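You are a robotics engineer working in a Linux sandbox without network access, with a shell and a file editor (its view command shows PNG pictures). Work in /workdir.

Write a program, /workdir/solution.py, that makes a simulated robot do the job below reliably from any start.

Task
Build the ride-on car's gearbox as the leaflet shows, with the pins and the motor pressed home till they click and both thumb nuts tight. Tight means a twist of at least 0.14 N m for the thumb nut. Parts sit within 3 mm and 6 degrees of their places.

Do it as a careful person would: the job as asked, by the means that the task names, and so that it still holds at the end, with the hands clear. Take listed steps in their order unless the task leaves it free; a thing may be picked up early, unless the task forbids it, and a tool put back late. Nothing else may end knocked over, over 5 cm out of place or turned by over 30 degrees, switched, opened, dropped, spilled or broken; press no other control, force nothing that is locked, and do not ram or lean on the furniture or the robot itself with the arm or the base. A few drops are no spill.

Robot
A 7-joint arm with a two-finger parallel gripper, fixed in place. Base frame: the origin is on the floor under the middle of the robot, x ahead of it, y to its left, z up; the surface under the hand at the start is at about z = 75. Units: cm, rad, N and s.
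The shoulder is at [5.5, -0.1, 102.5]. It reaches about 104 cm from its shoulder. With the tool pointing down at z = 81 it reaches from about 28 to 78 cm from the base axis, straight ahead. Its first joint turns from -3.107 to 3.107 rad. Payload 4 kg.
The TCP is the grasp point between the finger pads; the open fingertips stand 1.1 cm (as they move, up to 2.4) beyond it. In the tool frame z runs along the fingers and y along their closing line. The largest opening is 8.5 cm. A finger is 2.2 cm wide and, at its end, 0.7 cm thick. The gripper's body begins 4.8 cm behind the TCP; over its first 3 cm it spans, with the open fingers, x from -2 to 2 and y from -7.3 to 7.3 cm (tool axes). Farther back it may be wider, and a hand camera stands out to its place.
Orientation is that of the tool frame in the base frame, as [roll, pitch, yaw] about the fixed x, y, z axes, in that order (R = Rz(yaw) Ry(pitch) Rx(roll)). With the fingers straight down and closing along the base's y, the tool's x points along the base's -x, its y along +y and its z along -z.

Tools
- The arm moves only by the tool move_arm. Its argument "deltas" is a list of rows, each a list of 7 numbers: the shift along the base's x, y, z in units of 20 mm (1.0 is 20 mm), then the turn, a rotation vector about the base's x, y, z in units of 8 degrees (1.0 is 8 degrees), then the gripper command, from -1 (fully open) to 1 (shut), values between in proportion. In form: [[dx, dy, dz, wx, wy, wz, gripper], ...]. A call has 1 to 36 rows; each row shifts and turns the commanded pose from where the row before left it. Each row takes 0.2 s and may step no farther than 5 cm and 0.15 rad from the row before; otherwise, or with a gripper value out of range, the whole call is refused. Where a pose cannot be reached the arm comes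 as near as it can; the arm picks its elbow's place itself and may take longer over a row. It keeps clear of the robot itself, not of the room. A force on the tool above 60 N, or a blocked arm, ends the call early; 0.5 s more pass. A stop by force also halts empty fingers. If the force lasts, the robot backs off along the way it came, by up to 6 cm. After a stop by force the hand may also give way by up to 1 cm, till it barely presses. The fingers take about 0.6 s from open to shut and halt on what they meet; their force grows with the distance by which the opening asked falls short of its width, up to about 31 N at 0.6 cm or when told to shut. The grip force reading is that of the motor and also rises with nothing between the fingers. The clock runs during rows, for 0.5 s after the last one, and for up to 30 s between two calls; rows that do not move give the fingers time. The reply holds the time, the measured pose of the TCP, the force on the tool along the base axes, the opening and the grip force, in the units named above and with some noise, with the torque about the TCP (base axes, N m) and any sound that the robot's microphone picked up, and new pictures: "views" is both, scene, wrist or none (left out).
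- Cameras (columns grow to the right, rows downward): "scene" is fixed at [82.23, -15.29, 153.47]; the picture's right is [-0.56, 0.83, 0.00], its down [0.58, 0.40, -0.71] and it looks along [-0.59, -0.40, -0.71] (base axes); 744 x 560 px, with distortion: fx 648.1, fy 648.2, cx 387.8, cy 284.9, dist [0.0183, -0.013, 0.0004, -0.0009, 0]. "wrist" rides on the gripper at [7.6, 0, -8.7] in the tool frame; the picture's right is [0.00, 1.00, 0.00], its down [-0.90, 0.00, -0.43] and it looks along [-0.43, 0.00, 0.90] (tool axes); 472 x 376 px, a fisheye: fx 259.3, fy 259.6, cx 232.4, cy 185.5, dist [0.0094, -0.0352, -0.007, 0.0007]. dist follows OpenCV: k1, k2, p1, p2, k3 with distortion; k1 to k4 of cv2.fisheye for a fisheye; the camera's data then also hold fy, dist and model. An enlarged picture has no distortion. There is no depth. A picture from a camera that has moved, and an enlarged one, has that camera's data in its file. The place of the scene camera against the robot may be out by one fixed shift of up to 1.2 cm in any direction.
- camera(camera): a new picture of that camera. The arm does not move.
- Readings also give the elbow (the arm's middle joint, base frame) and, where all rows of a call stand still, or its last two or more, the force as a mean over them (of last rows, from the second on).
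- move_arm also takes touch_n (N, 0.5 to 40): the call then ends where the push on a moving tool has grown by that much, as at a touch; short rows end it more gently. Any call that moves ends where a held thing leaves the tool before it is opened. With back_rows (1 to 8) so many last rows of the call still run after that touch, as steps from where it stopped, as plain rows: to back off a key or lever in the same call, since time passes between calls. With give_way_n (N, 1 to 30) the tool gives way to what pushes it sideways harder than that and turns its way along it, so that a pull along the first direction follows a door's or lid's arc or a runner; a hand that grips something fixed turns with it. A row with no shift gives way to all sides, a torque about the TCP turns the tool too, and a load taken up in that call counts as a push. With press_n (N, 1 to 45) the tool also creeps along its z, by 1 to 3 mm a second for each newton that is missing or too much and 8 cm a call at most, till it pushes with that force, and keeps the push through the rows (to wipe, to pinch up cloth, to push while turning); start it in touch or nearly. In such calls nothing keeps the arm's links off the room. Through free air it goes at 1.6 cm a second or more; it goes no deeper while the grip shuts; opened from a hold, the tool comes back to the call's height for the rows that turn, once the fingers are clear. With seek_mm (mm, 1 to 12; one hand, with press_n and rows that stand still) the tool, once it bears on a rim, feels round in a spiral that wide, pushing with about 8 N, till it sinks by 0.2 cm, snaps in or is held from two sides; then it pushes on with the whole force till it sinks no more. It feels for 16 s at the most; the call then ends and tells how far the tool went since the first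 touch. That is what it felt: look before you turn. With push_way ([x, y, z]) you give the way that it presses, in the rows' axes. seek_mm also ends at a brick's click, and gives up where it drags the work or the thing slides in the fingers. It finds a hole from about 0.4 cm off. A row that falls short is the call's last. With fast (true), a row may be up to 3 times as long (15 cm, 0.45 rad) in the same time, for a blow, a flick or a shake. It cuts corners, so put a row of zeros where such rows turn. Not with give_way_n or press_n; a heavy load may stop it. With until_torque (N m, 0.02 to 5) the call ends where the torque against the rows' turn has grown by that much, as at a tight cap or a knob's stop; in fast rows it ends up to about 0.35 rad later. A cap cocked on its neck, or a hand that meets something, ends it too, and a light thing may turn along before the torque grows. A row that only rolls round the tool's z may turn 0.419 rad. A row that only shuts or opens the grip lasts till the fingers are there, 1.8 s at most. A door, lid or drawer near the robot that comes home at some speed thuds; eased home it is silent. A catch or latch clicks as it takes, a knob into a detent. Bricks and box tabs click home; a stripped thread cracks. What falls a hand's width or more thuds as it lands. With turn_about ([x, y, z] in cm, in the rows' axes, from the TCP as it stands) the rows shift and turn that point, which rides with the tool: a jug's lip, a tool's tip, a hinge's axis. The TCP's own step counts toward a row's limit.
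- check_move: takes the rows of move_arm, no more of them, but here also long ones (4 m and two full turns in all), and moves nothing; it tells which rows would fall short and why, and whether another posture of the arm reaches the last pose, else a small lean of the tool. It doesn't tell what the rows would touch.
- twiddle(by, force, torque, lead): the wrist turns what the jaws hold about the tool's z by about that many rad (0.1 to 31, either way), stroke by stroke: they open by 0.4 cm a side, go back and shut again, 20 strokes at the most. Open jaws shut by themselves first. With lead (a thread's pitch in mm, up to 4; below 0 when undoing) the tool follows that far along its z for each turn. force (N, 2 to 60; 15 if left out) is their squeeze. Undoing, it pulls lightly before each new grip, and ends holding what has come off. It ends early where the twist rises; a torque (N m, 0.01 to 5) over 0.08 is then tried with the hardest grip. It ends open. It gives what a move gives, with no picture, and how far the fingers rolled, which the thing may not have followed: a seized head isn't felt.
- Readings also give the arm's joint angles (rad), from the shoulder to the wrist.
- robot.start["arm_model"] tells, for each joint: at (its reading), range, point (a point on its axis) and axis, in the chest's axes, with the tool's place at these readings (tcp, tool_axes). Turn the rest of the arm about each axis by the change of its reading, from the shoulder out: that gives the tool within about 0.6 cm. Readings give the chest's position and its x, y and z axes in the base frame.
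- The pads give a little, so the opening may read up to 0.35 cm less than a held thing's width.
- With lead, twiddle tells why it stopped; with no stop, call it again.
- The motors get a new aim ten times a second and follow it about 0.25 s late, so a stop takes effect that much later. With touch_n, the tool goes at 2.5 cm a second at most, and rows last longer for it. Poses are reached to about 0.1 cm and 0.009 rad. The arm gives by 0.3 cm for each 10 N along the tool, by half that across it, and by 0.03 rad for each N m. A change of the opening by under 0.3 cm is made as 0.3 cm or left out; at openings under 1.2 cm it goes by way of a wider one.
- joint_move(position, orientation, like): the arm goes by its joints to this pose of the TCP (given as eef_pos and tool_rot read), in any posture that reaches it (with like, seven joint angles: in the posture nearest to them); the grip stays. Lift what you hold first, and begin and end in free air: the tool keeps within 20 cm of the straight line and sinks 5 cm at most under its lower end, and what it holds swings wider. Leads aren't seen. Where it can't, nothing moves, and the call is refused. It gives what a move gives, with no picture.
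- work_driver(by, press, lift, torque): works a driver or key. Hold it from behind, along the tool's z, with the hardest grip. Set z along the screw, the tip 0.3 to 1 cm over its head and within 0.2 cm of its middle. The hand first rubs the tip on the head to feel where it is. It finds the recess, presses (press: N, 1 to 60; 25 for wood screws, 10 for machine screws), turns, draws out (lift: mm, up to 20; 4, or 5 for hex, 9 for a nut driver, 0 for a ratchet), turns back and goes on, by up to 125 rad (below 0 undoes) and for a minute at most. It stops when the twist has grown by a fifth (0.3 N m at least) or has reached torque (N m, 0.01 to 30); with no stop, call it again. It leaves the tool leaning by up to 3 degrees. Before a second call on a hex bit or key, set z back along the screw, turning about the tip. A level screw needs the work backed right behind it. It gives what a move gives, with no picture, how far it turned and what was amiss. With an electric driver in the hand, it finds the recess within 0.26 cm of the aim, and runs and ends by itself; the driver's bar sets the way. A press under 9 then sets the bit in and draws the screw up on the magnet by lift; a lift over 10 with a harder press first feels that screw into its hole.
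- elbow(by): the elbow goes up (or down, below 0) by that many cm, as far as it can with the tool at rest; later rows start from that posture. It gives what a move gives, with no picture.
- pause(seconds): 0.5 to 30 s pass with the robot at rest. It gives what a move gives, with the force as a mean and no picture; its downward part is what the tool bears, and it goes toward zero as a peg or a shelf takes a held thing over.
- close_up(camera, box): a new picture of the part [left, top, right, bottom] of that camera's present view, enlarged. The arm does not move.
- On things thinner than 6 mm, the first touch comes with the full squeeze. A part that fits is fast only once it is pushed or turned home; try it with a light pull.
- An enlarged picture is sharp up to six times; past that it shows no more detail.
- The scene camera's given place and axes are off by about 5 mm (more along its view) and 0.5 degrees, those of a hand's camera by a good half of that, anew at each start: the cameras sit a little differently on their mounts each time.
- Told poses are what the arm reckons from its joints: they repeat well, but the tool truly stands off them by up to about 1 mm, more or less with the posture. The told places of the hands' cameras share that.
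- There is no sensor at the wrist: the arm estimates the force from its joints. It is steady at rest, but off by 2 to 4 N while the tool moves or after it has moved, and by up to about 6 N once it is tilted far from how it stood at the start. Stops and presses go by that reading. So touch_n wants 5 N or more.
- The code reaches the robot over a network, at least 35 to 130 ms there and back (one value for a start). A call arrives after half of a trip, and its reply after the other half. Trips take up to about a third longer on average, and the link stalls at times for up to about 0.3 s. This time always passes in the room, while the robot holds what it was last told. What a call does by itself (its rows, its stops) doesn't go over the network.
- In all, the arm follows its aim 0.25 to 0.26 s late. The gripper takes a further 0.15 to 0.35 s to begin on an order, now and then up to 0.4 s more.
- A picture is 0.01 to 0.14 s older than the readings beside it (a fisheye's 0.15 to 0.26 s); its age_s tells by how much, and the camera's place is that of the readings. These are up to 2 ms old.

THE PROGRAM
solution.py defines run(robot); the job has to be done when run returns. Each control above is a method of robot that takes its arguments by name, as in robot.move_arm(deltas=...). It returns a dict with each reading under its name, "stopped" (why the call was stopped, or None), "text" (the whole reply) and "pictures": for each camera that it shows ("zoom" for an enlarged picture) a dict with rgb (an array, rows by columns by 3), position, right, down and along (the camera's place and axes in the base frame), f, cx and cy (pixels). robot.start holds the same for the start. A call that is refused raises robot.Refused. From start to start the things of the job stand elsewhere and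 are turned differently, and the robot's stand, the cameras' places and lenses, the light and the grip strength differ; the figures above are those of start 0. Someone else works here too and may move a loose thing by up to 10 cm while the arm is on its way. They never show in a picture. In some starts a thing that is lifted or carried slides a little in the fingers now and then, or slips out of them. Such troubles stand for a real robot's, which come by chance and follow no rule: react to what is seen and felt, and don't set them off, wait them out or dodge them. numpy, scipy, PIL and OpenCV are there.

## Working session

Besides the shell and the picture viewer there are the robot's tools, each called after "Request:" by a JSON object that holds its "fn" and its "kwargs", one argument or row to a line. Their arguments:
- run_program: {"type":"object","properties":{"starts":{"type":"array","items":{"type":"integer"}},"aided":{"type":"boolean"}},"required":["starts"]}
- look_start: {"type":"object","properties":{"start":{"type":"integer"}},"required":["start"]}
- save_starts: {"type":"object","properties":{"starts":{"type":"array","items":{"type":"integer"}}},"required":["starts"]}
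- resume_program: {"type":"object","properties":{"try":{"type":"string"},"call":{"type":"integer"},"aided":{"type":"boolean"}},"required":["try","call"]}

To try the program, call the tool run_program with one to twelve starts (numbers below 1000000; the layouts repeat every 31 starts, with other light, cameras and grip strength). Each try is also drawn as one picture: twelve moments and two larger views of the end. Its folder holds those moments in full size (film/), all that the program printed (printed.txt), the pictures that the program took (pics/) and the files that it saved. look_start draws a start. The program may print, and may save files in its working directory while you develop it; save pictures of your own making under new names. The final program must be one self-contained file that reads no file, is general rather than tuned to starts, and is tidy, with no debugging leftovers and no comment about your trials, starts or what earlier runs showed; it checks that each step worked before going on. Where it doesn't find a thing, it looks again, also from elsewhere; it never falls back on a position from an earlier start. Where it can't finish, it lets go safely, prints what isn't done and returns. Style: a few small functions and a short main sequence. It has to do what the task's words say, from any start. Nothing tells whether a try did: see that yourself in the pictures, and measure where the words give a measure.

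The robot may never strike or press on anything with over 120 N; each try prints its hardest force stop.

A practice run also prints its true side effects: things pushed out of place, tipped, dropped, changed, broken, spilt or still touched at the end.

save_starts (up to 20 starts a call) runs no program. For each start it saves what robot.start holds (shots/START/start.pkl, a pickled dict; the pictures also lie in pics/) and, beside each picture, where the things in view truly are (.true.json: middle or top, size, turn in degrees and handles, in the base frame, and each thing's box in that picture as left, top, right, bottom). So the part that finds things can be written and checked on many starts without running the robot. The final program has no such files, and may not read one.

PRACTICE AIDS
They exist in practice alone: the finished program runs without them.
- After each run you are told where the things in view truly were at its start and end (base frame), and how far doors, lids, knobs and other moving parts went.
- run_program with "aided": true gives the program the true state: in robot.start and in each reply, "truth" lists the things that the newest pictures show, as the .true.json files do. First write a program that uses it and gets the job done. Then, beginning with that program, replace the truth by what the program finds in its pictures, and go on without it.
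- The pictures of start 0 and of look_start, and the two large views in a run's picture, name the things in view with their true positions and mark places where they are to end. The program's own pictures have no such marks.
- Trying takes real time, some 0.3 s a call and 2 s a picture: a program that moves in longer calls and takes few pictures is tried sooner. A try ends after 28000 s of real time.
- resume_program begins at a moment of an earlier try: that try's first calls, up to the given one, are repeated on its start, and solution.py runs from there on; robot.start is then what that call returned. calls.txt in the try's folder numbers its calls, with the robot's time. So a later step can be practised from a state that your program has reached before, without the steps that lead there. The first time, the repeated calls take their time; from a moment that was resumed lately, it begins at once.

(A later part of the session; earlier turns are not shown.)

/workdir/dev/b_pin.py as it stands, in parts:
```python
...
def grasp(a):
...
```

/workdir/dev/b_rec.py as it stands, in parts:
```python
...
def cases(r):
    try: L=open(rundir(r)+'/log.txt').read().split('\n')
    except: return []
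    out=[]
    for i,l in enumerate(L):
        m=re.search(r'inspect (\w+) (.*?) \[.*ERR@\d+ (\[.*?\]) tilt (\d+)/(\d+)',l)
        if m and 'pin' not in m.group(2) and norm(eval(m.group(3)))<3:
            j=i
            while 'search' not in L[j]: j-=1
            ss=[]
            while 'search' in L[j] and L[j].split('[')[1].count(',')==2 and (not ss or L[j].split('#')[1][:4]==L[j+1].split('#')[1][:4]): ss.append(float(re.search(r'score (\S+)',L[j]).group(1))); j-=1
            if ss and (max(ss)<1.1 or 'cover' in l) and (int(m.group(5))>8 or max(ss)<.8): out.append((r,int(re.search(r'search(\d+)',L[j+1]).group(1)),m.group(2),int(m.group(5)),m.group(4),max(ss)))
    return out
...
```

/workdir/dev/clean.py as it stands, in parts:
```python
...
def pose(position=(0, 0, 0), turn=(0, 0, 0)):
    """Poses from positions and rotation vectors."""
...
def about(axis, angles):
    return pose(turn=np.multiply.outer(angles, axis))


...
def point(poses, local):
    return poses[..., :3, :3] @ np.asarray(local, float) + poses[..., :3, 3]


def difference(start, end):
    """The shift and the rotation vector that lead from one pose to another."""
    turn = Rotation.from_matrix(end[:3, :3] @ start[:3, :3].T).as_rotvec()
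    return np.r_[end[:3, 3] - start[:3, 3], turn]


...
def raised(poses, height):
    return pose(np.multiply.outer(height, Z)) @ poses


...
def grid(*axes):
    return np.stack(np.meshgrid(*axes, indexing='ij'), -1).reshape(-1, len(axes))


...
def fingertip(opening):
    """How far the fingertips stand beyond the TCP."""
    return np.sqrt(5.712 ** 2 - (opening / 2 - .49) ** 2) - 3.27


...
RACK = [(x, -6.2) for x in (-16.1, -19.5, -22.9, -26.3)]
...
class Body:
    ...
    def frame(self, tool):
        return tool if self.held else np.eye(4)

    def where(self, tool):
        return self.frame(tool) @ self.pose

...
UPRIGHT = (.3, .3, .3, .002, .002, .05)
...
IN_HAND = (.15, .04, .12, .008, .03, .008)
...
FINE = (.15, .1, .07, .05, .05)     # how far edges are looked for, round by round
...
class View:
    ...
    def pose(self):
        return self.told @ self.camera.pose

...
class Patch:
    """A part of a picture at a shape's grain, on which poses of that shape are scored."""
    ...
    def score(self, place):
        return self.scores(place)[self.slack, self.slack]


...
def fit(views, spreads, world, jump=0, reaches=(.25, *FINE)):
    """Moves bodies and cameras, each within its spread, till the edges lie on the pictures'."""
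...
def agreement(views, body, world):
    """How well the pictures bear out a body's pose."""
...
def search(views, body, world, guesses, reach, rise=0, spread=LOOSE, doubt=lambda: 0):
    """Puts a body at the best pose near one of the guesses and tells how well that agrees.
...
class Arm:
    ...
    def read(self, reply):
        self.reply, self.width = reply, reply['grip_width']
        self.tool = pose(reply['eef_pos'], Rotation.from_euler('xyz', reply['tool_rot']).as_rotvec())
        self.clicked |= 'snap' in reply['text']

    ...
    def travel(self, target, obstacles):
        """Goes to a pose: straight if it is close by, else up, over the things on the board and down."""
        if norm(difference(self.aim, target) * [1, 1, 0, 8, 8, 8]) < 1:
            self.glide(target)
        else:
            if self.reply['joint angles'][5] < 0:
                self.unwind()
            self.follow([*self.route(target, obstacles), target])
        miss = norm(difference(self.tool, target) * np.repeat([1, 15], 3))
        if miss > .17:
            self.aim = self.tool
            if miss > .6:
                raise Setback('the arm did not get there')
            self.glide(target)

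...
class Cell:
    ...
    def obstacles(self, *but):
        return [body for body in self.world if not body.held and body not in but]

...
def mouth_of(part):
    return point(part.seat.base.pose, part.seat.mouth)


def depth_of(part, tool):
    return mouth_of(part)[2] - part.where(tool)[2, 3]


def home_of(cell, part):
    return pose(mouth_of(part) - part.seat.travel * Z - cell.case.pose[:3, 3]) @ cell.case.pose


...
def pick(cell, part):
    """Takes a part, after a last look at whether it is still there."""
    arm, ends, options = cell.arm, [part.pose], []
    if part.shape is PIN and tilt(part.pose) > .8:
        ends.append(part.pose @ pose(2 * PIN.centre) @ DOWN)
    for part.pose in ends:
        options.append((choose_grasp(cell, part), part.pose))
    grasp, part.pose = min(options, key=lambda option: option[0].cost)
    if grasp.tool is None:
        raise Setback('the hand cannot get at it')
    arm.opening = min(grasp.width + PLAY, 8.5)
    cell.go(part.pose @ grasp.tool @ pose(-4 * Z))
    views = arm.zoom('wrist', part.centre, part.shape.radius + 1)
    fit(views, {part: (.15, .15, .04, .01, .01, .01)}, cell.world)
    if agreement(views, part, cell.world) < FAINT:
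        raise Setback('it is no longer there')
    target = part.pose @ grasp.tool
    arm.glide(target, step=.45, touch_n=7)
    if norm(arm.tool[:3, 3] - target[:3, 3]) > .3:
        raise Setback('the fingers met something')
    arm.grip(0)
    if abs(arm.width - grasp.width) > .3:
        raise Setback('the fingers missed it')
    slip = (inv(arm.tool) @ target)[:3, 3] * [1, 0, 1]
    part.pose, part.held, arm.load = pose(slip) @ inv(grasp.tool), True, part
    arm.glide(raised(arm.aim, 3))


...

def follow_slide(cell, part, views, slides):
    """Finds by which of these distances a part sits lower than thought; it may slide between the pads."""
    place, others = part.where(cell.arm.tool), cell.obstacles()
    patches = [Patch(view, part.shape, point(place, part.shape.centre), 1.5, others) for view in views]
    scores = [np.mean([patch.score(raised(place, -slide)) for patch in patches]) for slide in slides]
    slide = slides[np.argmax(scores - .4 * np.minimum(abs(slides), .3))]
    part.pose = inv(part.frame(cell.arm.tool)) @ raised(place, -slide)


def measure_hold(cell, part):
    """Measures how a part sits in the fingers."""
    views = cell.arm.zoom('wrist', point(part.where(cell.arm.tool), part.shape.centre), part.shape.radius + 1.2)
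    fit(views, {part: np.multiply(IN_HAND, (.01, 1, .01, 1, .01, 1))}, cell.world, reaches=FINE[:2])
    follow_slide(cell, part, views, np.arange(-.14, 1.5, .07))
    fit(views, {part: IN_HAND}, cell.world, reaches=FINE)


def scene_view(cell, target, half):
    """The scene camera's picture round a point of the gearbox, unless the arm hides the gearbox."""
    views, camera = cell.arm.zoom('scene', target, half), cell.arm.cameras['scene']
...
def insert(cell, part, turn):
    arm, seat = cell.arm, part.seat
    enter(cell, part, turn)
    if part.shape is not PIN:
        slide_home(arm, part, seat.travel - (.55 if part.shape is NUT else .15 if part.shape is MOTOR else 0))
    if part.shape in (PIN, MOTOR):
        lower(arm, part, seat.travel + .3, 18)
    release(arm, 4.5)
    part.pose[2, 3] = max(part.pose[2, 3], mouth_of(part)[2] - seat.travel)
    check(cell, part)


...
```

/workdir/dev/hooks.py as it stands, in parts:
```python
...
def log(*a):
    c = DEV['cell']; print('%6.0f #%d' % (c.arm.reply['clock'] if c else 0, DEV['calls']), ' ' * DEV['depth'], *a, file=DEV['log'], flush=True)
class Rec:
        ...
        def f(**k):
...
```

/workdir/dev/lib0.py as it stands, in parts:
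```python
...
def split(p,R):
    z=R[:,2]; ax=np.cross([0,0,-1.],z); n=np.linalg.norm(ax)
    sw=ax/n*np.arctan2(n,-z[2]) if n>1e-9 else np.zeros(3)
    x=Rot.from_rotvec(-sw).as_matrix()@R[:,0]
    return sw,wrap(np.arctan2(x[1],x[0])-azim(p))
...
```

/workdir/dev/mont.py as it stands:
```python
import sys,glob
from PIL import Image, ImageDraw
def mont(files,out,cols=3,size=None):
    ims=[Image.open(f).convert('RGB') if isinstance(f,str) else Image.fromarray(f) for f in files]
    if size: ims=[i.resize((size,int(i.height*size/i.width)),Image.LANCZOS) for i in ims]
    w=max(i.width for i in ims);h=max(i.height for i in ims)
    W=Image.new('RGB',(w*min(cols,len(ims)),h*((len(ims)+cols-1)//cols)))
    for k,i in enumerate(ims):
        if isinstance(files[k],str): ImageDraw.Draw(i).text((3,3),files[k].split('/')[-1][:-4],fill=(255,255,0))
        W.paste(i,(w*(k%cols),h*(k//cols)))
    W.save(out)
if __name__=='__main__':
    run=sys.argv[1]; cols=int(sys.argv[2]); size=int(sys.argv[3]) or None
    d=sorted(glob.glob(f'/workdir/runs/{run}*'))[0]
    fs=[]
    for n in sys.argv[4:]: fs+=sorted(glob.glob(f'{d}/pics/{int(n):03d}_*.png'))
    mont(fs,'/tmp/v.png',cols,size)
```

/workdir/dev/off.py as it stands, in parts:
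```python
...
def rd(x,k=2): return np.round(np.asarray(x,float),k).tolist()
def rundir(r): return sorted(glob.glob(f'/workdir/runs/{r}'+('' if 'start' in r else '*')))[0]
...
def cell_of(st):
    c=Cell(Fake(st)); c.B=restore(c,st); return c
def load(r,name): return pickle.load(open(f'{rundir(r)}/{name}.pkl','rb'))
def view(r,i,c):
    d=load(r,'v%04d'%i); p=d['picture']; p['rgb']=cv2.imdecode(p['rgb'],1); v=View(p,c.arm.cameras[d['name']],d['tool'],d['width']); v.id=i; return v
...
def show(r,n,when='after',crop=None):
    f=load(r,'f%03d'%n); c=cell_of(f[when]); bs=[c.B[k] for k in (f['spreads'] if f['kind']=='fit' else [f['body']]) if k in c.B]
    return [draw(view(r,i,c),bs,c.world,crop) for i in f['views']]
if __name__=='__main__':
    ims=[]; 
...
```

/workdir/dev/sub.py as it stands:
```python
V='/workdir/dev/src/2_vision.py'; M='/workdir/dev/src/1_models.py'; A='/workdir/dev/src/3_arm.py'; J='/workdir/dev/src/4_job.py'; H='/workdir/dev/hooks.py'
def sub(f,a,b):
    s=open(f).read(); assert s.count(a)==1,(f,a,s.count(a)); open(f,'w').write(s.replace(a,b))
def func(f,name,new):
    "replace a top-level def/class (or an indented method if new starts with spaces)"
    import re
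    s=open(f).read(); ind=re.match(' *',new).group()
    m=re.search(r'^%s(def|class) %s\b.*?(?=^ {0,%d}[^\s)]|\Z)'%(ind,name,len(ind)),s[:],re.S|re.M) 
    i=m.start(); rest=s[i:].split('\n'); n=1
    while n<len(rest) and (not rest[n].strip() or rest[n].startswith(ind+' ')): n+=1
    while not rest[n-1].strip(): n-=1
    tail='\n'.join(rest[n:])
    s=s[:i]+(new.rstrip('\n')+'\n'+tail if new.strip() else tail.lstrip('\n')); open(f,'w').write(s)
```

```bash
cd /workdir; awk '/===== output gear/,/===== blue/' runs/026_start26/log.txt | grep -v search | sed 's/, /,/g' | cut -c1-230 | head -64; awk '/===== pin 3/,/===== output/' runs/026_start27/log.txt | grep -v search | sed 's/, /,/g' | cut -c1-200 | grep 'lower\|check\|inspect\|=====\|!\|measure_gap\|choose'
```

```text
   322 #156  ===== output gear
   337 #162  fit91 [158,160,162] output gear d[-0.0,-0.0,0.01] r0.3 a[1.23,1.28,0.98]
   337 #162  inspect True output gear [6.67,-13.99,-0.16] t24.2 y-87.7  
   337 #162  choose_grasp output gear cost 2.25 lean 12 slant 13 w 2.1 at [0.14,0.08,3.54] twist -8 (5s)
   346 #164  fit92 [164] output gear d[-0.05,0.02,0.01] r0.5 a[1.02]
   353 #167  pick w 1.96 hand [0.84,-0.0,3.44] ax [-0.208,0.0,-0.978] 
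   360 #169  fit93 [169] pin 1 d[0.03,0.01,0.0] r0.3 a[0.67]
   360 #170  fit94 [170] output gear d[-0.0,0.01,-0.0] r0.1 a[0.17]
   360 #170  fit95 [170] output gear d[0.01,-0.01,0.02] r0.5 a[0.22]
   362 #173  fit96 [173] case d[0.0,0.0,-0.0] r0.0 a[1.08] | scene d[0.01,-0.04,0.0] r0.0
   362 #173  fit97 [169,172,173] output gear d[0.0,0.01,0.02] r0.6 a[0.22,0.12,0.16] | pin 1 d[-0.02,0.0,0.01] r0.2 a[0.69,0.0,0.2] | case d[0.08,0.03,0.01] r0.1 a[0.82,0.38,1.08] | scene d[-0.0,0.06,-0.0] r0.0
   362 #173  fit98 [169,172,173] output gear d[-0.01,0.01,-0.0] r0.0 a[0.22,0.12,0.16] | pin 1 d[0.01,-0.0,-0.01] r0.1 a[0.69,0.0,0.2] | case d[0.0,0.0,-0.0] r0.0 a[0.82,0.38,1.08] | scene d[0.0,0.0,-0.0] r0.0
   362 #173  measure_gap hand [0.83,0.03,3.33] ax [-0.225,0.003,-0.974]  
   368 #177  lower -0.02 of 0.30 off [0.04,-0.06] lag 0.33 F [-0.6,1.0,6.1] 
   370 #180  fit99 [179,180] case d[-0.01,-0.02,-0.02] r0.1 a[0.65,1.21]
   370 #180  dragging False 
   371 #183  fit100 [183] case d[-0.0,-0.0,-0.0] r0.0 a[1.05] | scene d[0.01,0.0,-0.0] r0.0
   371 #183  fit101 [169,182,183] output gear d[-0.01,0.0,0.0] r0.1 a[0.22,0.1,0.17] | pin 1 d[0.01,-0.0,0.0] r0.0 a[0.7,0.0,0.13] | case d[-0.0,-0.02,-0.0] r0.0 a[0.82,0.38,1.05] | scene d[-0.01,-0.01,0.0] r0.0
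   371 #183  fit102 [169,182,183] output gear d[-0.01,0.0,0.02] r0.2 a[0.21,0.1,0.17] | pin 1 d[-0.02,0.01,0.0] r0.0 a[0.7,0.0,0.14] | case d[0.0,-0.0,-0.0] r0.0 a[0.82,0.38,1.05] | scene d[-0.01,0.01,-0.0] r0.0
   371 #183  measure_gap hand [0.81,0.03,3.35] ax [-0.219,0.0,-0.976]  
   381 #192  lower 0.01 of 0.30 off [0.07,-0.06] lag 0.33 F [-1.2,-0.7,4.4] 
   383 #195  fit103 [194,195] case d[0.01,-0.0,0.0] r0.1 a[0.64,1.21]
   383 #195  dragging False 
   385 #197  fit104 [197] pin 1 d[0.01,0.03,-0.0] r0.4 a[0.83]
   385 #198  fit105 [198] output gear d[0.0,0.01,0.0] r0.0 a[0.26]
   385 #198  fit106 [198] output gear d[0.01,0.0,0.01] r0.0 a[0.26]
   387 #201  fit107 [201] case d[-0.0,0.0,0.0] r0.0 a[1.05] | scene d[-0.0,0.0,0.0] r0.0
   387 #201  fit108 [197,200,201] output gear d[0.02,0.0,-0.01] r0.5 a[0.26,0.1,0.16] | pin 1 d[-0.01,0.02,0.01] r0.3 a[0.82,0.0,0.16] | case d[-0.0,-0.0,-0.01] r0.1 a[0.83,0.37,1.06] | scene d[0.0,-0.0,0.0] r0.0
   387 #201  fit109 [197,200,201] output gear d[0.01,0.0,-0.0] r0.3 a[0.26,0.1,0.16] | pin 1 d[-0.0,0.0,0.0] r0.0 a[0.82,0.0,0.16] | case d[-0.0,0.0,0.0] r0.0 a[0.83,0.37,1.06] | scene d[0.0,-0.0,-0.0] r0.0
   387 #201  measure_gap hand [0.86,0.05,3.34] ax [-0.232,0.002,-0.973]  
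   396 #209  lower 0.01 of 0.30 off [0.04,-0.06] lag 0.33 F [-1.2,0.7,5.2] 
   398 #212  fit110 [211,212] case d[0.02,-0.0,0.02] r0.1 a[0.66,1.2]
   398 #212  dragging False 
   400 #215  fit111 [215] case d[0.0,-0.0,-0.0] r0.0 a[1.05] | scene d[0.01,-0.0,0.0] r0.0
   400 #215  fit112 [197,214,215] output gear d[0.01,-0.0,-0.02] r0.0 a[0.27,0.06,0.17] | pin 1 d[-0.0,0.0,0.0] r0.1 a[0.82,0.0,0.2] | case d[0.0,-0.0,0.0] r0.0 a[0.83,0.38,1.04] | scene d[-0.0,0.0,0.0] r0.0
   400 #215  fit113 [197,214,215] output gear d[0.02,0.0,-0.02] r0.5 a[0.26,0.06,0.14] | pin 1 d[0.0,0.01,-0.0] r0.2 a[0.86,0.0,0.2] | case d[-0.0,0.0,-0.0] r0.0 a[0.83,0.39,1.04] | scene d[0.0,0.0,0.0] r0.0
   400 #215  measure_gap hand [0.89,0.05,3.31] ax [-0.241,0.002,-0.971]  
   405 #219  lower -0.02 of 0.30 off [0.12,-0.08] lag 0.32 F [-0.1,-0.7,3.8] 
   407 #222  fit114 [221,222] case d[-0.0,0.0,-0.0] r0.1 a[0.68,1.2]
   407 #222  dragging False 
   409 #224  fit115 [224] pin 1 d[-0.02,-0.03,-0.0] r0.1 a[1.07]
   409 #225  fit116 [225] output gear d[0.0,0.01,0.0] r0.1 a[0.19]
   409 #225  fit117 [225] output gear d[0.02,-0.0,-0.0] r0.1 a[0.19]
   412 #228  fit118 [228] case d[-0.0,-0.0,-0.0] r0.0 a[1.01] | scene d[0.0,-0.0,-0.0] r0.0
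   412 #228  fit119 [224,227,228] output gear d[0.0,-0.01,-0.02] r0.1 a[0.21,0.06,0.17] | pin 1 d[0.01,-0.04,0.0] r0.4 a[0.99,0.0,0.18] | case d[-0.02,-0.01,0.0] r0.0 a[0.85,0.37,1.01] | scene d[0.0,-0.02,-0.0] r0.0
   412 #228  fit120 [224,227,228] output gear d[-0.0,-0.01,0.0] r0.1 a[0.21,0.05,0.18] | pin 1 d[0.01,-0.0,-0.0] r0.1 a[0.99,0.0,0.19] | case d[-0.01,0.0,0.0] r0.0 a[0.84,0.36,1.01] | scene d[0.01,-0.01,-0.0] r0.0
   412 #228  measure_gap hand [0.9,0.04,3.29] ax [-0.237,-0.001,-0.971]  
   422 #238  lower -0.04 of 0.30 off [-0.08,-0.03] lag 0.33 F [-1.0,-0.3,4.6] 
   424 #241  fit121 [240,241] case d[0.01,0.0,0.02] r0.1 a[0.69,1.19]
   424 #241  dragging False 
   425 #244  fit122 [244] case d[-0.0,-0.0,-0.0] r0.0 a[1.02] | scene d[0.0,-0.0,-0.0] r0.0
   425 #244  fit123 [224,243,244] output gear d[-0.02,-0.0,0.01] r0.5 a[0.21,0.07,0.18] | pin 1 d[-0.01,-0.01,0.01] r0.2 a[1.0,0.0,0.19] | case d[0.01,0.0,0.01] r0.0 a[0.84,0.37,1.03] | scene d[-0.0,0.0,-0.0] r0.0
   425 #244  fit124 [224,243,244] output gear d[-0.02,-0.0,0.01] r0.5 a[0.22,0.08,0.18] | pin 1 d[0.0,0.01,-0.0] r0.1 a[1.0,0.0,0.19] | case d[-0.0,-0.0,0.0] r0.0 a[0.84,0.37,1.03] | scene d[-0.0,-0.01,-0.01] r0.0
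   425 #244  measure_gap hand [0.87,0.04,3.31] ax [-0.221,-0.004,-0.975]  
   432 #249  lower -0.01 of 0.30 off [0.04,-0.13] lag 0.32 F [-0.6,0.0,4.8] 
   434 #252  fit125 [251,252] case d[0.0,-0.0,0.01] r0.1 a[0.66,1.22]
   434 #252  dragging False 
   436 #254  fit126 [254] pin 1 d[0.03,0.01,0.0] r0.1 a[0.86]
   436 #255  fit127 [255] output gear d[0.0,0.0,-0.0] r0.1 a[0.23]
   436 #255  fit128 [255] output gear d[0.0,0.0,-0.03] r0.1 a[0.23]
   438 #258  fit129 [258] case d[0.0,0.0,0.0] r0.0 a[1.05] | scene d[-0.01,-0.0,0.0] r0.0
   438 #258  fit130 [254,257,258] output gear d[-0.02,0.0,-0.01] r0.4 a[0.26,0.13,0.17] | pin 1 d[-0.0,-0.0,0.0] r0.1 a[0.87,0.0,0.26] | case d[0.03,0.0,-0.01] r0.0 a[0.83,0.39,1.06] | scene d[-0.01,0.02,0.0] r0.0
   438 #258  fit131 [254,257,258] output gear d[-0.0,-0.0,-0.02] r0.1 a[0.26,0.14,0.19] | pin 1 d[0.0,0.01,-0.0] r0.1 a[0.87,0.0,0.22] | case d[0.0,-0.0,-0.0] r0.0 a[0.83,0.39,1.06] | scene d[0.0,0.0,-0.0] r0.0
   438 #258  measure_gap hand [0.85,0.04,3.25] ax [-0.213,-0.007,-0.977]  
   228 #109  ===== pin 3
   241 #115  inspect True pin 3 [-22.97,-6.15,-0.08] t0.1 y-46.9  
   241 #115  choose_grasp pin 3 cost 0.36 lean 0 slant 0 w 0.5 at [0.0,-0.0,5.89] twist 51 (6s)
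   266 #127  measure_gap hand [0.13,0.03,5.79] ax [0.004,0.001,-1.0]  
   274 #133  lower 0.47 of 0.30 off [0.05,-0.01] lag -0.00 F [0.4,-0.6,0.4] 
   282 #140  lower 2.18 of 2.15 off [0.14,-0.19] lag 0.91 F [-2.3,0.6,13.8] 
   287 #145  check [1.8,-0.7,0.66] t0.5 y66.6 left 0.36 off [0.01,-0.01]  
   302 #154  ! heard: snap
   305 #155  check [1.8,-0.71,0.3] t0.0 y76.3 left 0.00 off [0.0,0.0]  
   305 #155  ===== pin 4
   319 #161  inspect True pin 4 [-26.25,-6.21,-0.06] t0.1 y-51.1  
   319 #161  choose_grasp pin 4 cost 0.53 lean 0 slant 0 w 0.5 at [-0.0,-0.0,5.89] twist -11 (5s)
   340 #172  measure_gap hand [0.02,0.04,5.84] ax [0.007,0.0,-1.0]  
   349 #179  lower 0.41 of 0.30 off [0.04,-0.04] lag 0.01 F [0.1,1.0,2.4] 
   358 #187  lower 3.17 of 3.08 off [0.21,-0.14] lag 0.90 F [-2.9,1.5,14.1] 
   363 #192  check SETBACK it does not stand in its seat
   385 #202  inspect True pin 4 [4.33,0.42,0.63] t0.1 y-59.1  
   417 #209  ! heard: snap
   420 #210  check [4.34,0.47,0.3] t0.0 y72.3 left -0.00 off [0.0,0.0]  
   420 #210  ===== output gear
```

```bash
cd /workdir/dev; grep -n '#18[0-9] \|#19[0-2] ' ../runs/026_start27/log.txt | cut -c1-250;  cat > t_a.py <<'EOF'
from off import *
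ims=show('026_start26',92)+show('026_start26',95)+show('026_start26',98)[1:]
import re
L=open(rundir('026_start27')+'/log.txt').read().split('\n'); i=[k for k,l in enumerate(L) if 'check SETBACK' in l][0]
n=int(re.search(r'fit(\d+)',L[i-1]).group(1)); ims+=show('026_start27',n,'after',4)+show('026_start27',n-1,'before',4)
mont(ims,'/tmp/v.png',4,400)
EOF
OMP_NUM_THREADS=1 python3 t_a.py; grep '#16[4-9] ' ../runs/026_start26/raw.txt | cut -c1-200
```

```text
129:   358 #187  lower 3.17 of 3.08 off [0.21, -0.14] lag 0.90 F [-2.9, 1.5, 14.1] 
130:   363 #192  fit71 [192] case d[-0.0, 0.0, 0.0] r0.0 a[1.02] | scene d[-0.06, 0.0, 0.0] r0.0
131:   363 #192  fit72 [191, 192] pin 4 d[0.07, -0.1, 0.0] r0.8 a[0.39, 0.61] | case d[-0.04, -0.01, -0.01] r0.2 a[0.6, 1.06] | scene d[0.05, -0.0, 0.0] r0.0
132:   363 #192  fit73 [191, 192] pin 4 d[0.05, -0.03, -0.06] r1.0 a[0.94, 0.77] | case d[-0.0, -0.0, -0.01] r0.1 a[0.6, 1.06] | scene d[0.0, 0.0, 0.0] r0.0
133:   363 #192  check SETBACK it does not stand in its seat
134:   363 #192  attempt SETBACK it does not stand in its seat
   350 #165 move_arm 15 [20.15, -39.93, 79.35] F [-1.7, -0.7, 1.4] w 3.4 q [-1.2, 0.6, -0.1, 2.1, 0.6, 0.3, -0.7] []
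   352 #166 move_arm 3 [20.19, -39.96, 79.44] F [-0.1, 0.2, 2.7] w 1.96 q [-1.2, 0.6, -0.1, 2.1, 0.6, 0.3, -0.7] []
   353 #167 move_arm 6 [20.19, -39.98, 82.39] F [-0.1, -1.5, -1.4] w 1.96 q [-1.2, 0.5, -0.2, 2.1, 0.5, 0.4, -0.6] []
   360 #168 move_arm 31 [35.15, -56.5, 88.27] F [-0.4, 0.6, -0.6] w 1.96 q [-1.1, 0.8, 0.1, 1.2, -0.3, 1.0, -2.1] []
```

View /tmp/v.png

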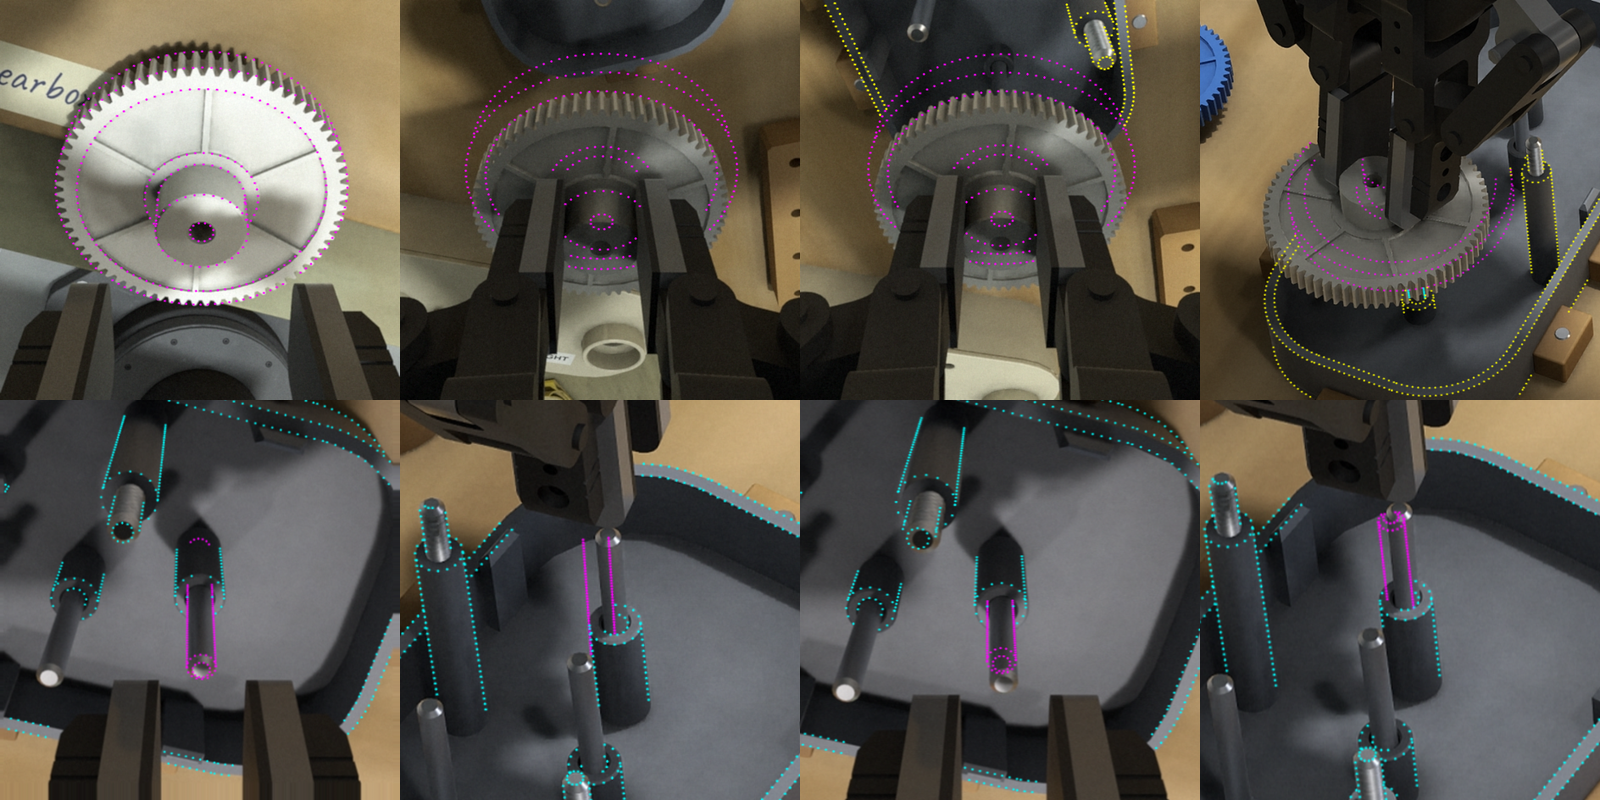

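```bash
cd /workdir/dev; cat > t_b.py <<'EOF'
from off import *
import re
r='026_start26'; f=load(r,'f094'); c=cell_of(f['before']); p=c.B['output gear']; v=view(r,f['views'][0],c); tool=v.tool; h=p.pose
P=Patch(v,p.shape,point(tool@h,p.shape.centre),2,c.obstacles()); pads=pose((fingertip(2.1)-.5)*Z); R=[]
t=time.time()
for a,x,z in grid(np.arange(-.6,.61,.06),np.arange(-.9,.91,.15),np.arange(-.3,.9,.15)):
    q=pose((x,0,z))@pads@about(Y,a)@inv(pads)@h; R.append((agreement([v],type('B',(),dict(where=lambda s,t,q=q:t@q,shape=p.shape))(),c.obstacles()) if 0 else P.score(tool@q),a,x,z))
print(time.time()-t,len(R)); print(*[rd(x) for x in sorted(R)[::-1][:6]],sep='\n')
S={}
for d in sorted(glob.glob('/workdir/runs/02[456]*')):
    L=open(d+'/log.txt').read().split('\n')
    for i,l in enumerate(L[1:]):
        m=re.search(r'fit\d+ \[\d+\] ([a-z ]+?)( \d)? d.* a\[(\S+)\]$',l)
        if m and re.search(r'fit\d+ \[\d+\] '+m.group(1),L[i]) and l.split()[1]==L[i].split()[1]: S.setdefault(m.group(1),[]).append((float(m.group(3)),d[-11:],int(re.search(r'fit(\d+)',l).group(1))))
for k,s in S.items(): s.sort(); print(k,len(s),'median',s[len(s)//2][0],[x for x in s if not (k=='output gear' and x[1]=='026_start26')][:7])
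EOF
OMP_NUM_THREADS=1 python3 t_b.py; grep '#40[5-9] ' ../runs/026_start26/raw.txt | cut -c1-220; grep -A1 '#40[89] ' ../runs/026_start26/raw.txt | grep dev;  awk '/===== orange/,/===== green/' ../runs/026_start23/log.txt | grep -v search | sed 's/, /,/g' | cut -c1-200 | head -32; grep '#24[5-9] \|#26[0-3] ' ../runs/026_start23/raw.txt | cut -c1-200
```

```text
11.07121729850769 2184
[0.55, -0.18, -0.9, 0.0]
[0.55, -0.12, -0.9, -0.15]
[0.54, -0.0, -0.9, 0.0]
[0.54, -0.12, -0.9, 0.0]
[0.54, -0.06, -0.9, 0.0]
[0.54, -0.18, -0.9, -0.15]
pin 127 median 0.61 [(0.19, '025_start68', 61), (0.22, '024_start34', 113), (0.29, '024_start64', 90), (0.35, '025_start95', 47), (0.4, '024_start34', 49), (0.42, '025_start95', 76), (0.43, '025_start80', 81)]
output gear 42 median 0.67 [(0.45, '025_start77', 88), (0.55, '024_start34', 123), (0.55, '025_start71', 104), (0.55, '025_start71', 115), (0.56, '025_start71', 93), (0.57, '026_start24', 77), (0.58, '024_start64', 101)]
blue gear 29 median 0.69 [(0.37, '025_start78', 107), (0.57, '024_start35', 93), (0.6, '024_start50', 126), (0.61, '026_start22', 87), (0.63, '024_start34', 141), (0.65, '025_start70', 96), (0.65, '025_start93', 144)]
orange gear 28 median 0.57 [(0.31, '026_start20', 134), (0.46, '024_start35', 104), (0.5, '025_start93', 158), (0.51, '024_start44', 110), (0.51, '026_start24', 106), (0.52, '024_start34', 153), (0.52, '024_start45', 113)]
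green gear 26 median 0.46 [(0.38, '024_start45', 124), (0.38, '026_start20', 149), (0.39, '024_start44', 121), (0.41, '024_start43', 108), (0.41, '024_start62', 112), (0.43, '025_start70', 126), (0.43, '026_start29', 125)]
cover 26 median 1.02 [(0.7, '025_start80', 162), (0.75, '026_start25', 231), (0.83, '024_start32', 170), (0.85, '024_start43', 119), (0.86, '026_start23', 166), (0.93, '025_start93', 197), (0.96, '026_start24', 135)]
thumb nut 51 median 1.05 [(0.76, '025_start67', 189), (0.79, '024_start48', 128), (0.86, '024_start32', 181), (0.86, '024_start35', 140), (0.89, '026_start20', 176), (0.9, '026_start24', 148), (0.92, '024_start36', 272)]
motor 24 median 0.77 [(0.6, '025_start80', 271), (0.61, '024_start64', 184), (0.64, '026_start24', 180), (0.64, '026_start25', 277), (0.7, '024_start62', 160), (0.72, '024_start41', 155), (0.72, '024_start48', 154)]
   570 #405 move_arm 3 [32.18, -55.68, 85.33] F [-1.6, -0.8, 13.7] w 1.96 q [-1.2, 0.8, 0.1, 1.3, -0.3, 0.9, -2.0] []
   571 #406 move_arm 6 [32.13, -55.49, 85.32] F [-0.2, -2.9, 2.3] w 1.96 q [-1.2, 0.8, 0.1, 1.3, -0.3, 0.9, -2.0] []
   574 #409 move_arm 6 [35.47, -56.6, 86.89] F [-0.6, -1.3, -1.0] w 1.96 q [-1.1, 0.8, 0.1, 1.2, -0.3, 1.0, -2.1] []
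       dev [0.02, -0.06, -0.61] [0.1, -0.0, 0.1]
   482 #237  ===== orange gear
   498 #244  fit113 [239,242,244] orange gear d[-0.0,-0.01,-0.01] r0.2 a[0.77,0.76,0.73]
   498 #244  inspect True orange gear [36.05,6.84,1.05] t148.3 y-161.5  
   498 #244  choose_grasp orange gear cost 14.66 lean 114 slant 35 w 4.6 at [-1.54,-0.41,0.59] twist 104 (16s)
   525 #247  fit114 [247] orange gear d[-0.04,0.02,0.0] r0.8 a[0.85]
   530 #249  pick SETBACK the fingers missed it
   530 #249  attempt SETBACK the fingers missed it
   549 #259  fit118 [255,257,259] orange gear d[-0.01,-0.0,0.0] r0.4 a[0.76,0.76,0.71]
   549 #259  inspect True orange gear [36.1,6.88,1.07] t148.2 y-161.7  
   549 #259  choose_grasp orange gear cost 14.72 lean 114 slant 35 w 4.6 at [-1.54,-0.41,0.59] twist 108 (32s)
   576 #261  fit119 [261] orange gear d[-0.03,-0.04,0.0] r0.9 a[0.85]
   582 #263  pick SETBACK the fingers missed it
   582 #263  attempt SETBACK the fingers missed it
   601 #273  fit123 [269,271,273] orange gear d[-0.0,0.0,-0.01] r0.1 a[0.76,0.77,0.75]
   601 #273  inspect True orange gear [36.08,6.91,1.04] t148.6 y-161.2  
   601 #273  choose_grasp orange gear cost 14.84 lean 120 slant 29 w 4.6 at [-1.51,-0.0,0.43] twist 121 (21s)
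   628 #276  fit124 [276] orange gear d[-0.07,-0.02,0.0] r0.5 a[0.89]
   635 #279  pick w 4.32 hand [-1.09,-0.0,1.18] ax [0.866,0.0,0.5] 
   651 #284  set_down [22.01,1.94,1.42] t60.5 y175.4 
   651 #284  attempt orange gear not home 
   671 #294  fit128 [290,292,294] orange gear d[-0.0,-0.0,-0.01] r1.4 a[0.9,0.8,0.71]
   671 #294  inspect True orange gear [24.34,2.1,2.47] t148.4 y-171.1  
   671 #294  choose_grasp orange gear cost 14.60 lean 108 slant 43 w 4.6 at [-1.73,-0.46,0.51] twist 76 (38s)
   704 #296  fit129 [296] orange gear d[-0.01,0.03,-0.02] r0.9 a[0.81]
   711 #299  pick w 4.32 hand [-1.04,-0.0,1.6] ax [0.951,0.0,0.309] 
   729 #304  set_down [21.86,2.0,1.07] t48.6 y175.1 
   729 #304  attempt orange gear not home 
   748 #314  fit133 [310,312,314] orange gear d[0.01,0.01,0.0] r0.5 a[0.82,0.98,0.78]
   748 #314  inspect True orange gear [22.52,1.83,0.23] t31.0 y-17.0  
   748 #314  choose_grasp orange gear cost 1.50 lean 0 slant 31 w 1.3 at [-0.0,-0.0,4.29] twist 6 
   760 #316  fit134 [316] orange gear d[0.04,-0.02,0.02] r0.3 a[0.75]
   767 #319  pick w 1.24 hand [0.02,-0.0,4.29] ax [0.0,0.0,-1.0] 
   524 #245 move_arm 35 [33.18, -54.5, 81.08] F [-0.1, -2.7, -0.6] w 5.91 q [-0.7, 1.0, 0.3, 1.3, 0.5, 0.9, 1.5] []
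   525 #246 move_arm 2 [33.07, -54.52, 81.08] F [-1.1, -2.9, -0.8] w 5.91 q [-0.7, 1.0, 0.3, 1.4, 0.5, 0.9, 1.5] []
   528 #248 move_arm 15 [31.33, -56.16, 77.8] F [-0.6, -2.1, -0.1] w 5.91 q [-0.7, 1.0, 0.3, 1.4, 0.5, 0.8, 1.4] []
   530 #249 move_arm 3 [31.37, -56.15, 77.8] F [-1.3, -3.5, -0.4] w 4.24 q [-0.7, 1.0, 0.3, 1.4, 0.5, 0.8, 1.4] []
   576 #260 move_arm 35 [32.6, -54.46, 81.14] F [-1.3, -3.7, -0.9] w 5.97 q [-0.6, 0.9, 0.4, 1.5, 0.5, 0.7, 1.5] []
   580 #262 move_arm 15 [31.24, -56.21, 77.84] F [-0.1, -3.8, -0.1] w 5.97 q [-0.7, 1.0, 0.4, 1.5, 0.5, 0.7, 1.5] []
   582 #263 move_arm 3 [31.23, -56.23, 77.84] F [-0.6, -2.1, 0.0] w 4.29 q [-0.7, 1.0, 0.4, 1.5, 0.5, 0.6, 1.5] []
```

```bash
cd /workdir/dev; cat > /tmp/ed.py <<'EOF'
import sys; sys.path.insert(0,'/workdir/dev')
from sub import *
func(J,'follow_slide','''def follow_slide(cell, part, views, drops, shifts=(0,), pivots=(0,)):
    """Finds by which of these a part has slid between the pads: down, along the tool's x and round its y."""
    tool, moves = cell.arm.tool, grid(drops, shifts, pivots)
    place, pads = part.where(tool), tool @ pose((fingertip(cell.arm.width) - .5) * Z)
    places = raised(pads @ pose(moves[:, 1:2] * X, moves[:, 2:] * Y) @ inv(pads) @ place, -moves[:, 0])
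    patches = [Patch(view, part.shape, point(place, part.shape.centre), 1.5, cell.obstacles()) for view in views]
    scores = [np.mean([patch.score(place) for patch in patches]) for place in places]
    part.pose = inv(part.frame(tool)) @ places[np.argmax(scores - .4 * np.minimum(norm(moves, axis=1), .3))]
''')
sub(J,'''    fit(views, {part: IN_HAND}, cell.world, reaches=FINE)
''','''    fit(views, {part: IN_HAND}, cell.world, reaches=FINE)
    if part.shape.colour and agreement(views, part, cell.world) < .45:
        follow_slide(cell, part, views, np.arange(-2, 7) * .17, np.arange(-9, 10) * .15, np.arange(-2, 3) * .2)
        fit(views, {part: IN_HAND}, cell.world)
''')
sub(J,"    if abs(arm.width - grasp.width) > .3:","    if not .88 * grasp.width - .2 < arm.width < grasp.width + .3:")
sub(A,"            if miss > .6:","            if miss > 1.2:")
sub(J,"    part.pose[2, 3] = max(part.pose[2, 3], mouth_of(part)[2] - seat.travel)\n","    part.pose = raised(home_of(cell, part), max(0, seat.travel - depth_of(part, None)))\n")
EOF
python3 /tmp/ed.py; cat > t_b.py <<'EOF'
from off import *
import re
from multiprocessing import Pool
def job(a):
    r,n,name,a0=a
    f=load(r,'f%03d'%(n-1)); c=cell_of(f['before']); p=c.B[name]; V=[view(r,f['views'][0],c)]; c.arm.zoom=lambda *a: V
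    old=load(r,'f%03d'%n)['after']['bodies'][name][0]; t=time.time(); measure_hold(c,p)
    print(r,n,name,a0,'-> %.2f'%agreement(V,p,c.world),rd(difference(old,p.pose)),'%.0fs'%(time.time()-t),flush=True)
S=[]
for d in sorted(glob.glob('/workdir/runs/02[456]*')):
    L=open(d+'/log.txt').read().split('\n')
    for i,l in enumerate(L[1:]):
        m=re.search(r'fit(\d+) \[\d+\] ([a-z ]+?( \d)?) d.* a\[(\S+)\]$',l)
        if m and re.search(r'fit\d+ \[\d+\] '+m.group(2),L[i]) and l.split()[1]==L[i].split()[1] and 'pin' not in l and float(m.group(4))<.45: S.append((d[-11:],int(m.group(1)),m.group(2),m.group(4)))
if __name__=='__main__': Pool(2).map(job,S,1)
EOF
OMP_NUM_THREADS=1 python3 t_b.py
cat > t_c.py <<'EOF'
from off import *
import re
from multiprocessing import Pool
def job(d):
    r=d[-11:]; L=open(d+'/log.txt').read().split('\n'); out=[]
    for i,l in enumerate(L):
        if '===== pin' in l and 'search' in L[i+1] and r not in ('026_start21','025_start69'):
            n=int(re.search(r'search(\d+)',L[i+1]).group(1)); f=load(r,'f%03d'%n); c=cell_of(f['before']); p=c.B[f['body']]; V=[view(r,k,c) for k in f['views']]; k=c.pins.index(p); row=[]
            for hole in [k]+[k-1]*(k>0):
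                g=c.board.pose@pose([(*RACK[hole],0)])
                for reach,rise in ((0,0),(.24,0)):
                    s=search(V,p,c.world,g,reach,rise,UPRIGHT); row.append((s,*(p.pose[:3,3]-g[0,:3,3])))
            out.append((r,p.name,row))
    return out
if __name__=='__main__':
    R=sum(Pool(2).map(job,sorted(glob.glob('/workdir/runs/02[456]*')),1),[])
    for j,n in enumerate(['full 0','full .24','empty 0','empty .24']):
        X=np.array([x[2][j] for x in R if len(x[2])>j]); print(n,len(X),rd(np.sort(X[:,0])[:8] if j<2 else np.sort(X[:,0])[::-1][:8]),'mean',rd(X.mean(0)),'sd',rd(X.std(0)))
    for x in sorted(R,key=lambda x:x[2][0][0])[:8]: print(x[0],x[1],rd(x[2][:2]))
EOF
OMP_NUM_THREADS=1 python3 t_c.py
```

```text
024_start32 159 green gear 0.44 -> 0.45 [0.02, -0.0, -0.03, 0.0, -0.0, 0.0] 5s
024_start43 108 green gear 0.41 -> 0.41 [0.0, -0.0, -0.01, 0.0, -0.0, -0.0] 6s
024_start44 121 green gear 0.39 -> 0.40 [0.01, 0.0, -0.02, -0.0, -0.0, -0.0] 5s
024_start45 124 green gear 0.38 -> 0.38 [-0.01, -0.0, 0.01, -0.0, -0.0, -0.0] 6s
024_start48 107 green gear 0.44 -> 0.44 [0.01, 0.0, -0.02, -0.0, 0.0, 0.0] 6s
024_start62 112 green gear 0.41 -> 0.41 [0.04, 0.02, -0.05, 0.0, 0.0, -0.0] 6s
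025_start70 126 green gear 0.43 -> 0.41 [-0.04, 0.0, 0.01, -0.0, -0.01, -0.0] 6s
025_start78 107 blue gear 0.37 -> 0.66 [-0.3, 0.05, -0.14, 0.0, -0.01, -0.0] 5s
026_start20 134 orange gear 0.31 -> 0.31 [-0.02, 0.0, 0.02, -0.0, -0.0, -0.0] 5s
026_start20 149 green gear 0.38 -> 0.37 [-0.04, -0.0, 0.01, -0.0, -0.01, -0.0] 6s
026_start23 152 green gear 0.44 -> 0.44 [0.02, -0.0, -0.02, -0.0, 0.0, -0.0] 5s
026_start26 95 output gear 0.22 -> 0.53 [-1.31, -0.01, 0.26, -0.0, -0.17, 0.0] 5s
026_start26 106 output gear 0.26 -> 0.58 [-1.06, -0.04, 0.22, -0.0, -0.03, 0.0] 5s
026_start26 117 output gear 0.19 -> 0.58 [-1.32, -0.04, 0.27, -0.0, -0.16, 0.0] 5s
026_start26 128 output gear 0.23 -> 0.58 [-1.11, -0.01, 0.28, 0.0, -0.03, -0.0] 5s
026_start26 139 output gear 0.24 -> 0.59 [-1.11, -0.03, 0.29, 0.0, -0.04, -0.0] 5s
026_start26 150 output gear 0.21 -> 0.59 [-1.37, -0.03, 0.45, -0.0, -0.16, 0.0] 5s
026_start26 161 output gear 0.24 -> 0.62 [-1.3, -0.03, 0.95, -0.0, -0.2, 0.0] 5s
026_start26 168 output gear 0.18 -> 0.58 [-1.24, -0.05, 0.43, -0.0, -0.02, 0.0] 5s
026_start26 179 output gear 0.28 -> 0.59 [-1.16, -0.02, 0.82, 0.0, -0.03, -0.0] 5s
026_start29 125 green gear 0.43 -> 0.43 [0.02, 0.0, -0.02, -0.0, 0.0, 0.0] 6s
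026_start30 116 green gear 0.43 -> 0.43 [0.01, 0.0, -0.01, -0.0, 0.0, 0.0] 6s
full 0 128 [0.46, 0.55, 0.55, 0.6, 0.64, 0.65, 0.69, 0.7] mean [1.01, -0.03, -0.06, -0.04] sd [0.16, 0.06, 0.04, 0.05]
full .24 128 [0.73, 0.74, 0.75, 0.76, 0.77, 0.79, 0.8, 0.8] mean [1.03, -0.04, -0.06, -0.04] sd [0.12, 0.07, 0.05, 0.04]
empty 0 95 [-0.05, -0.06, -0.1, -0.1, -0.11, -0.11, -0.11, -0.12] mean [-0.21, -0.02, -0.02, -0.0] sd [0.07, 0.03, 0.03, 0.08]
empty .24 95 [-0.04, -0.06, -0.06, -0.07, -0.08, -0.09, -0.09, -0.1] mean [-0.18, -0.06, -0.02, -0.01] sd [0.06, 0.09, 0.12, 0.09]
026_start28 pin 1 [[0.46, -0.08, -0.03, -0.14], [0.82, -0.2, -0.03, -0.11]]
025_start81 pin 4 [[0.55, -0.01, -0.05, 0.17], [1.23, 0.06, -0.19, -0.06]]
025_start93 pin 3 [[0.55, -0.06, -0.03, -0.14], [0.75, -0.15, -0.07, -0.14]]
025_start93 pin 2 [[0.6, -0.08, -0.03, -0.12], [0.77, -0.14, -0.05, -0.07]]
024_start32 pin 2 [[0.64, -0.0, -0.02, -0.15], [0.74, -0.12, -0.08, 0.01]]
026_start23 pin 1 [[0.65, -0.02, -0.13, -0.14], [0.73, -0.11, -0.06, -0.03]]
025_start73 pin 2 [[0.69, 0.0, 0.02, -0.16], [0.79, -0.14, 0.06, -0.02]]
025_start73 pin 3 [[0.7, 0.0, 0.05, -0.14], [0.88, -0.13, 0.08, -0.01]]
```

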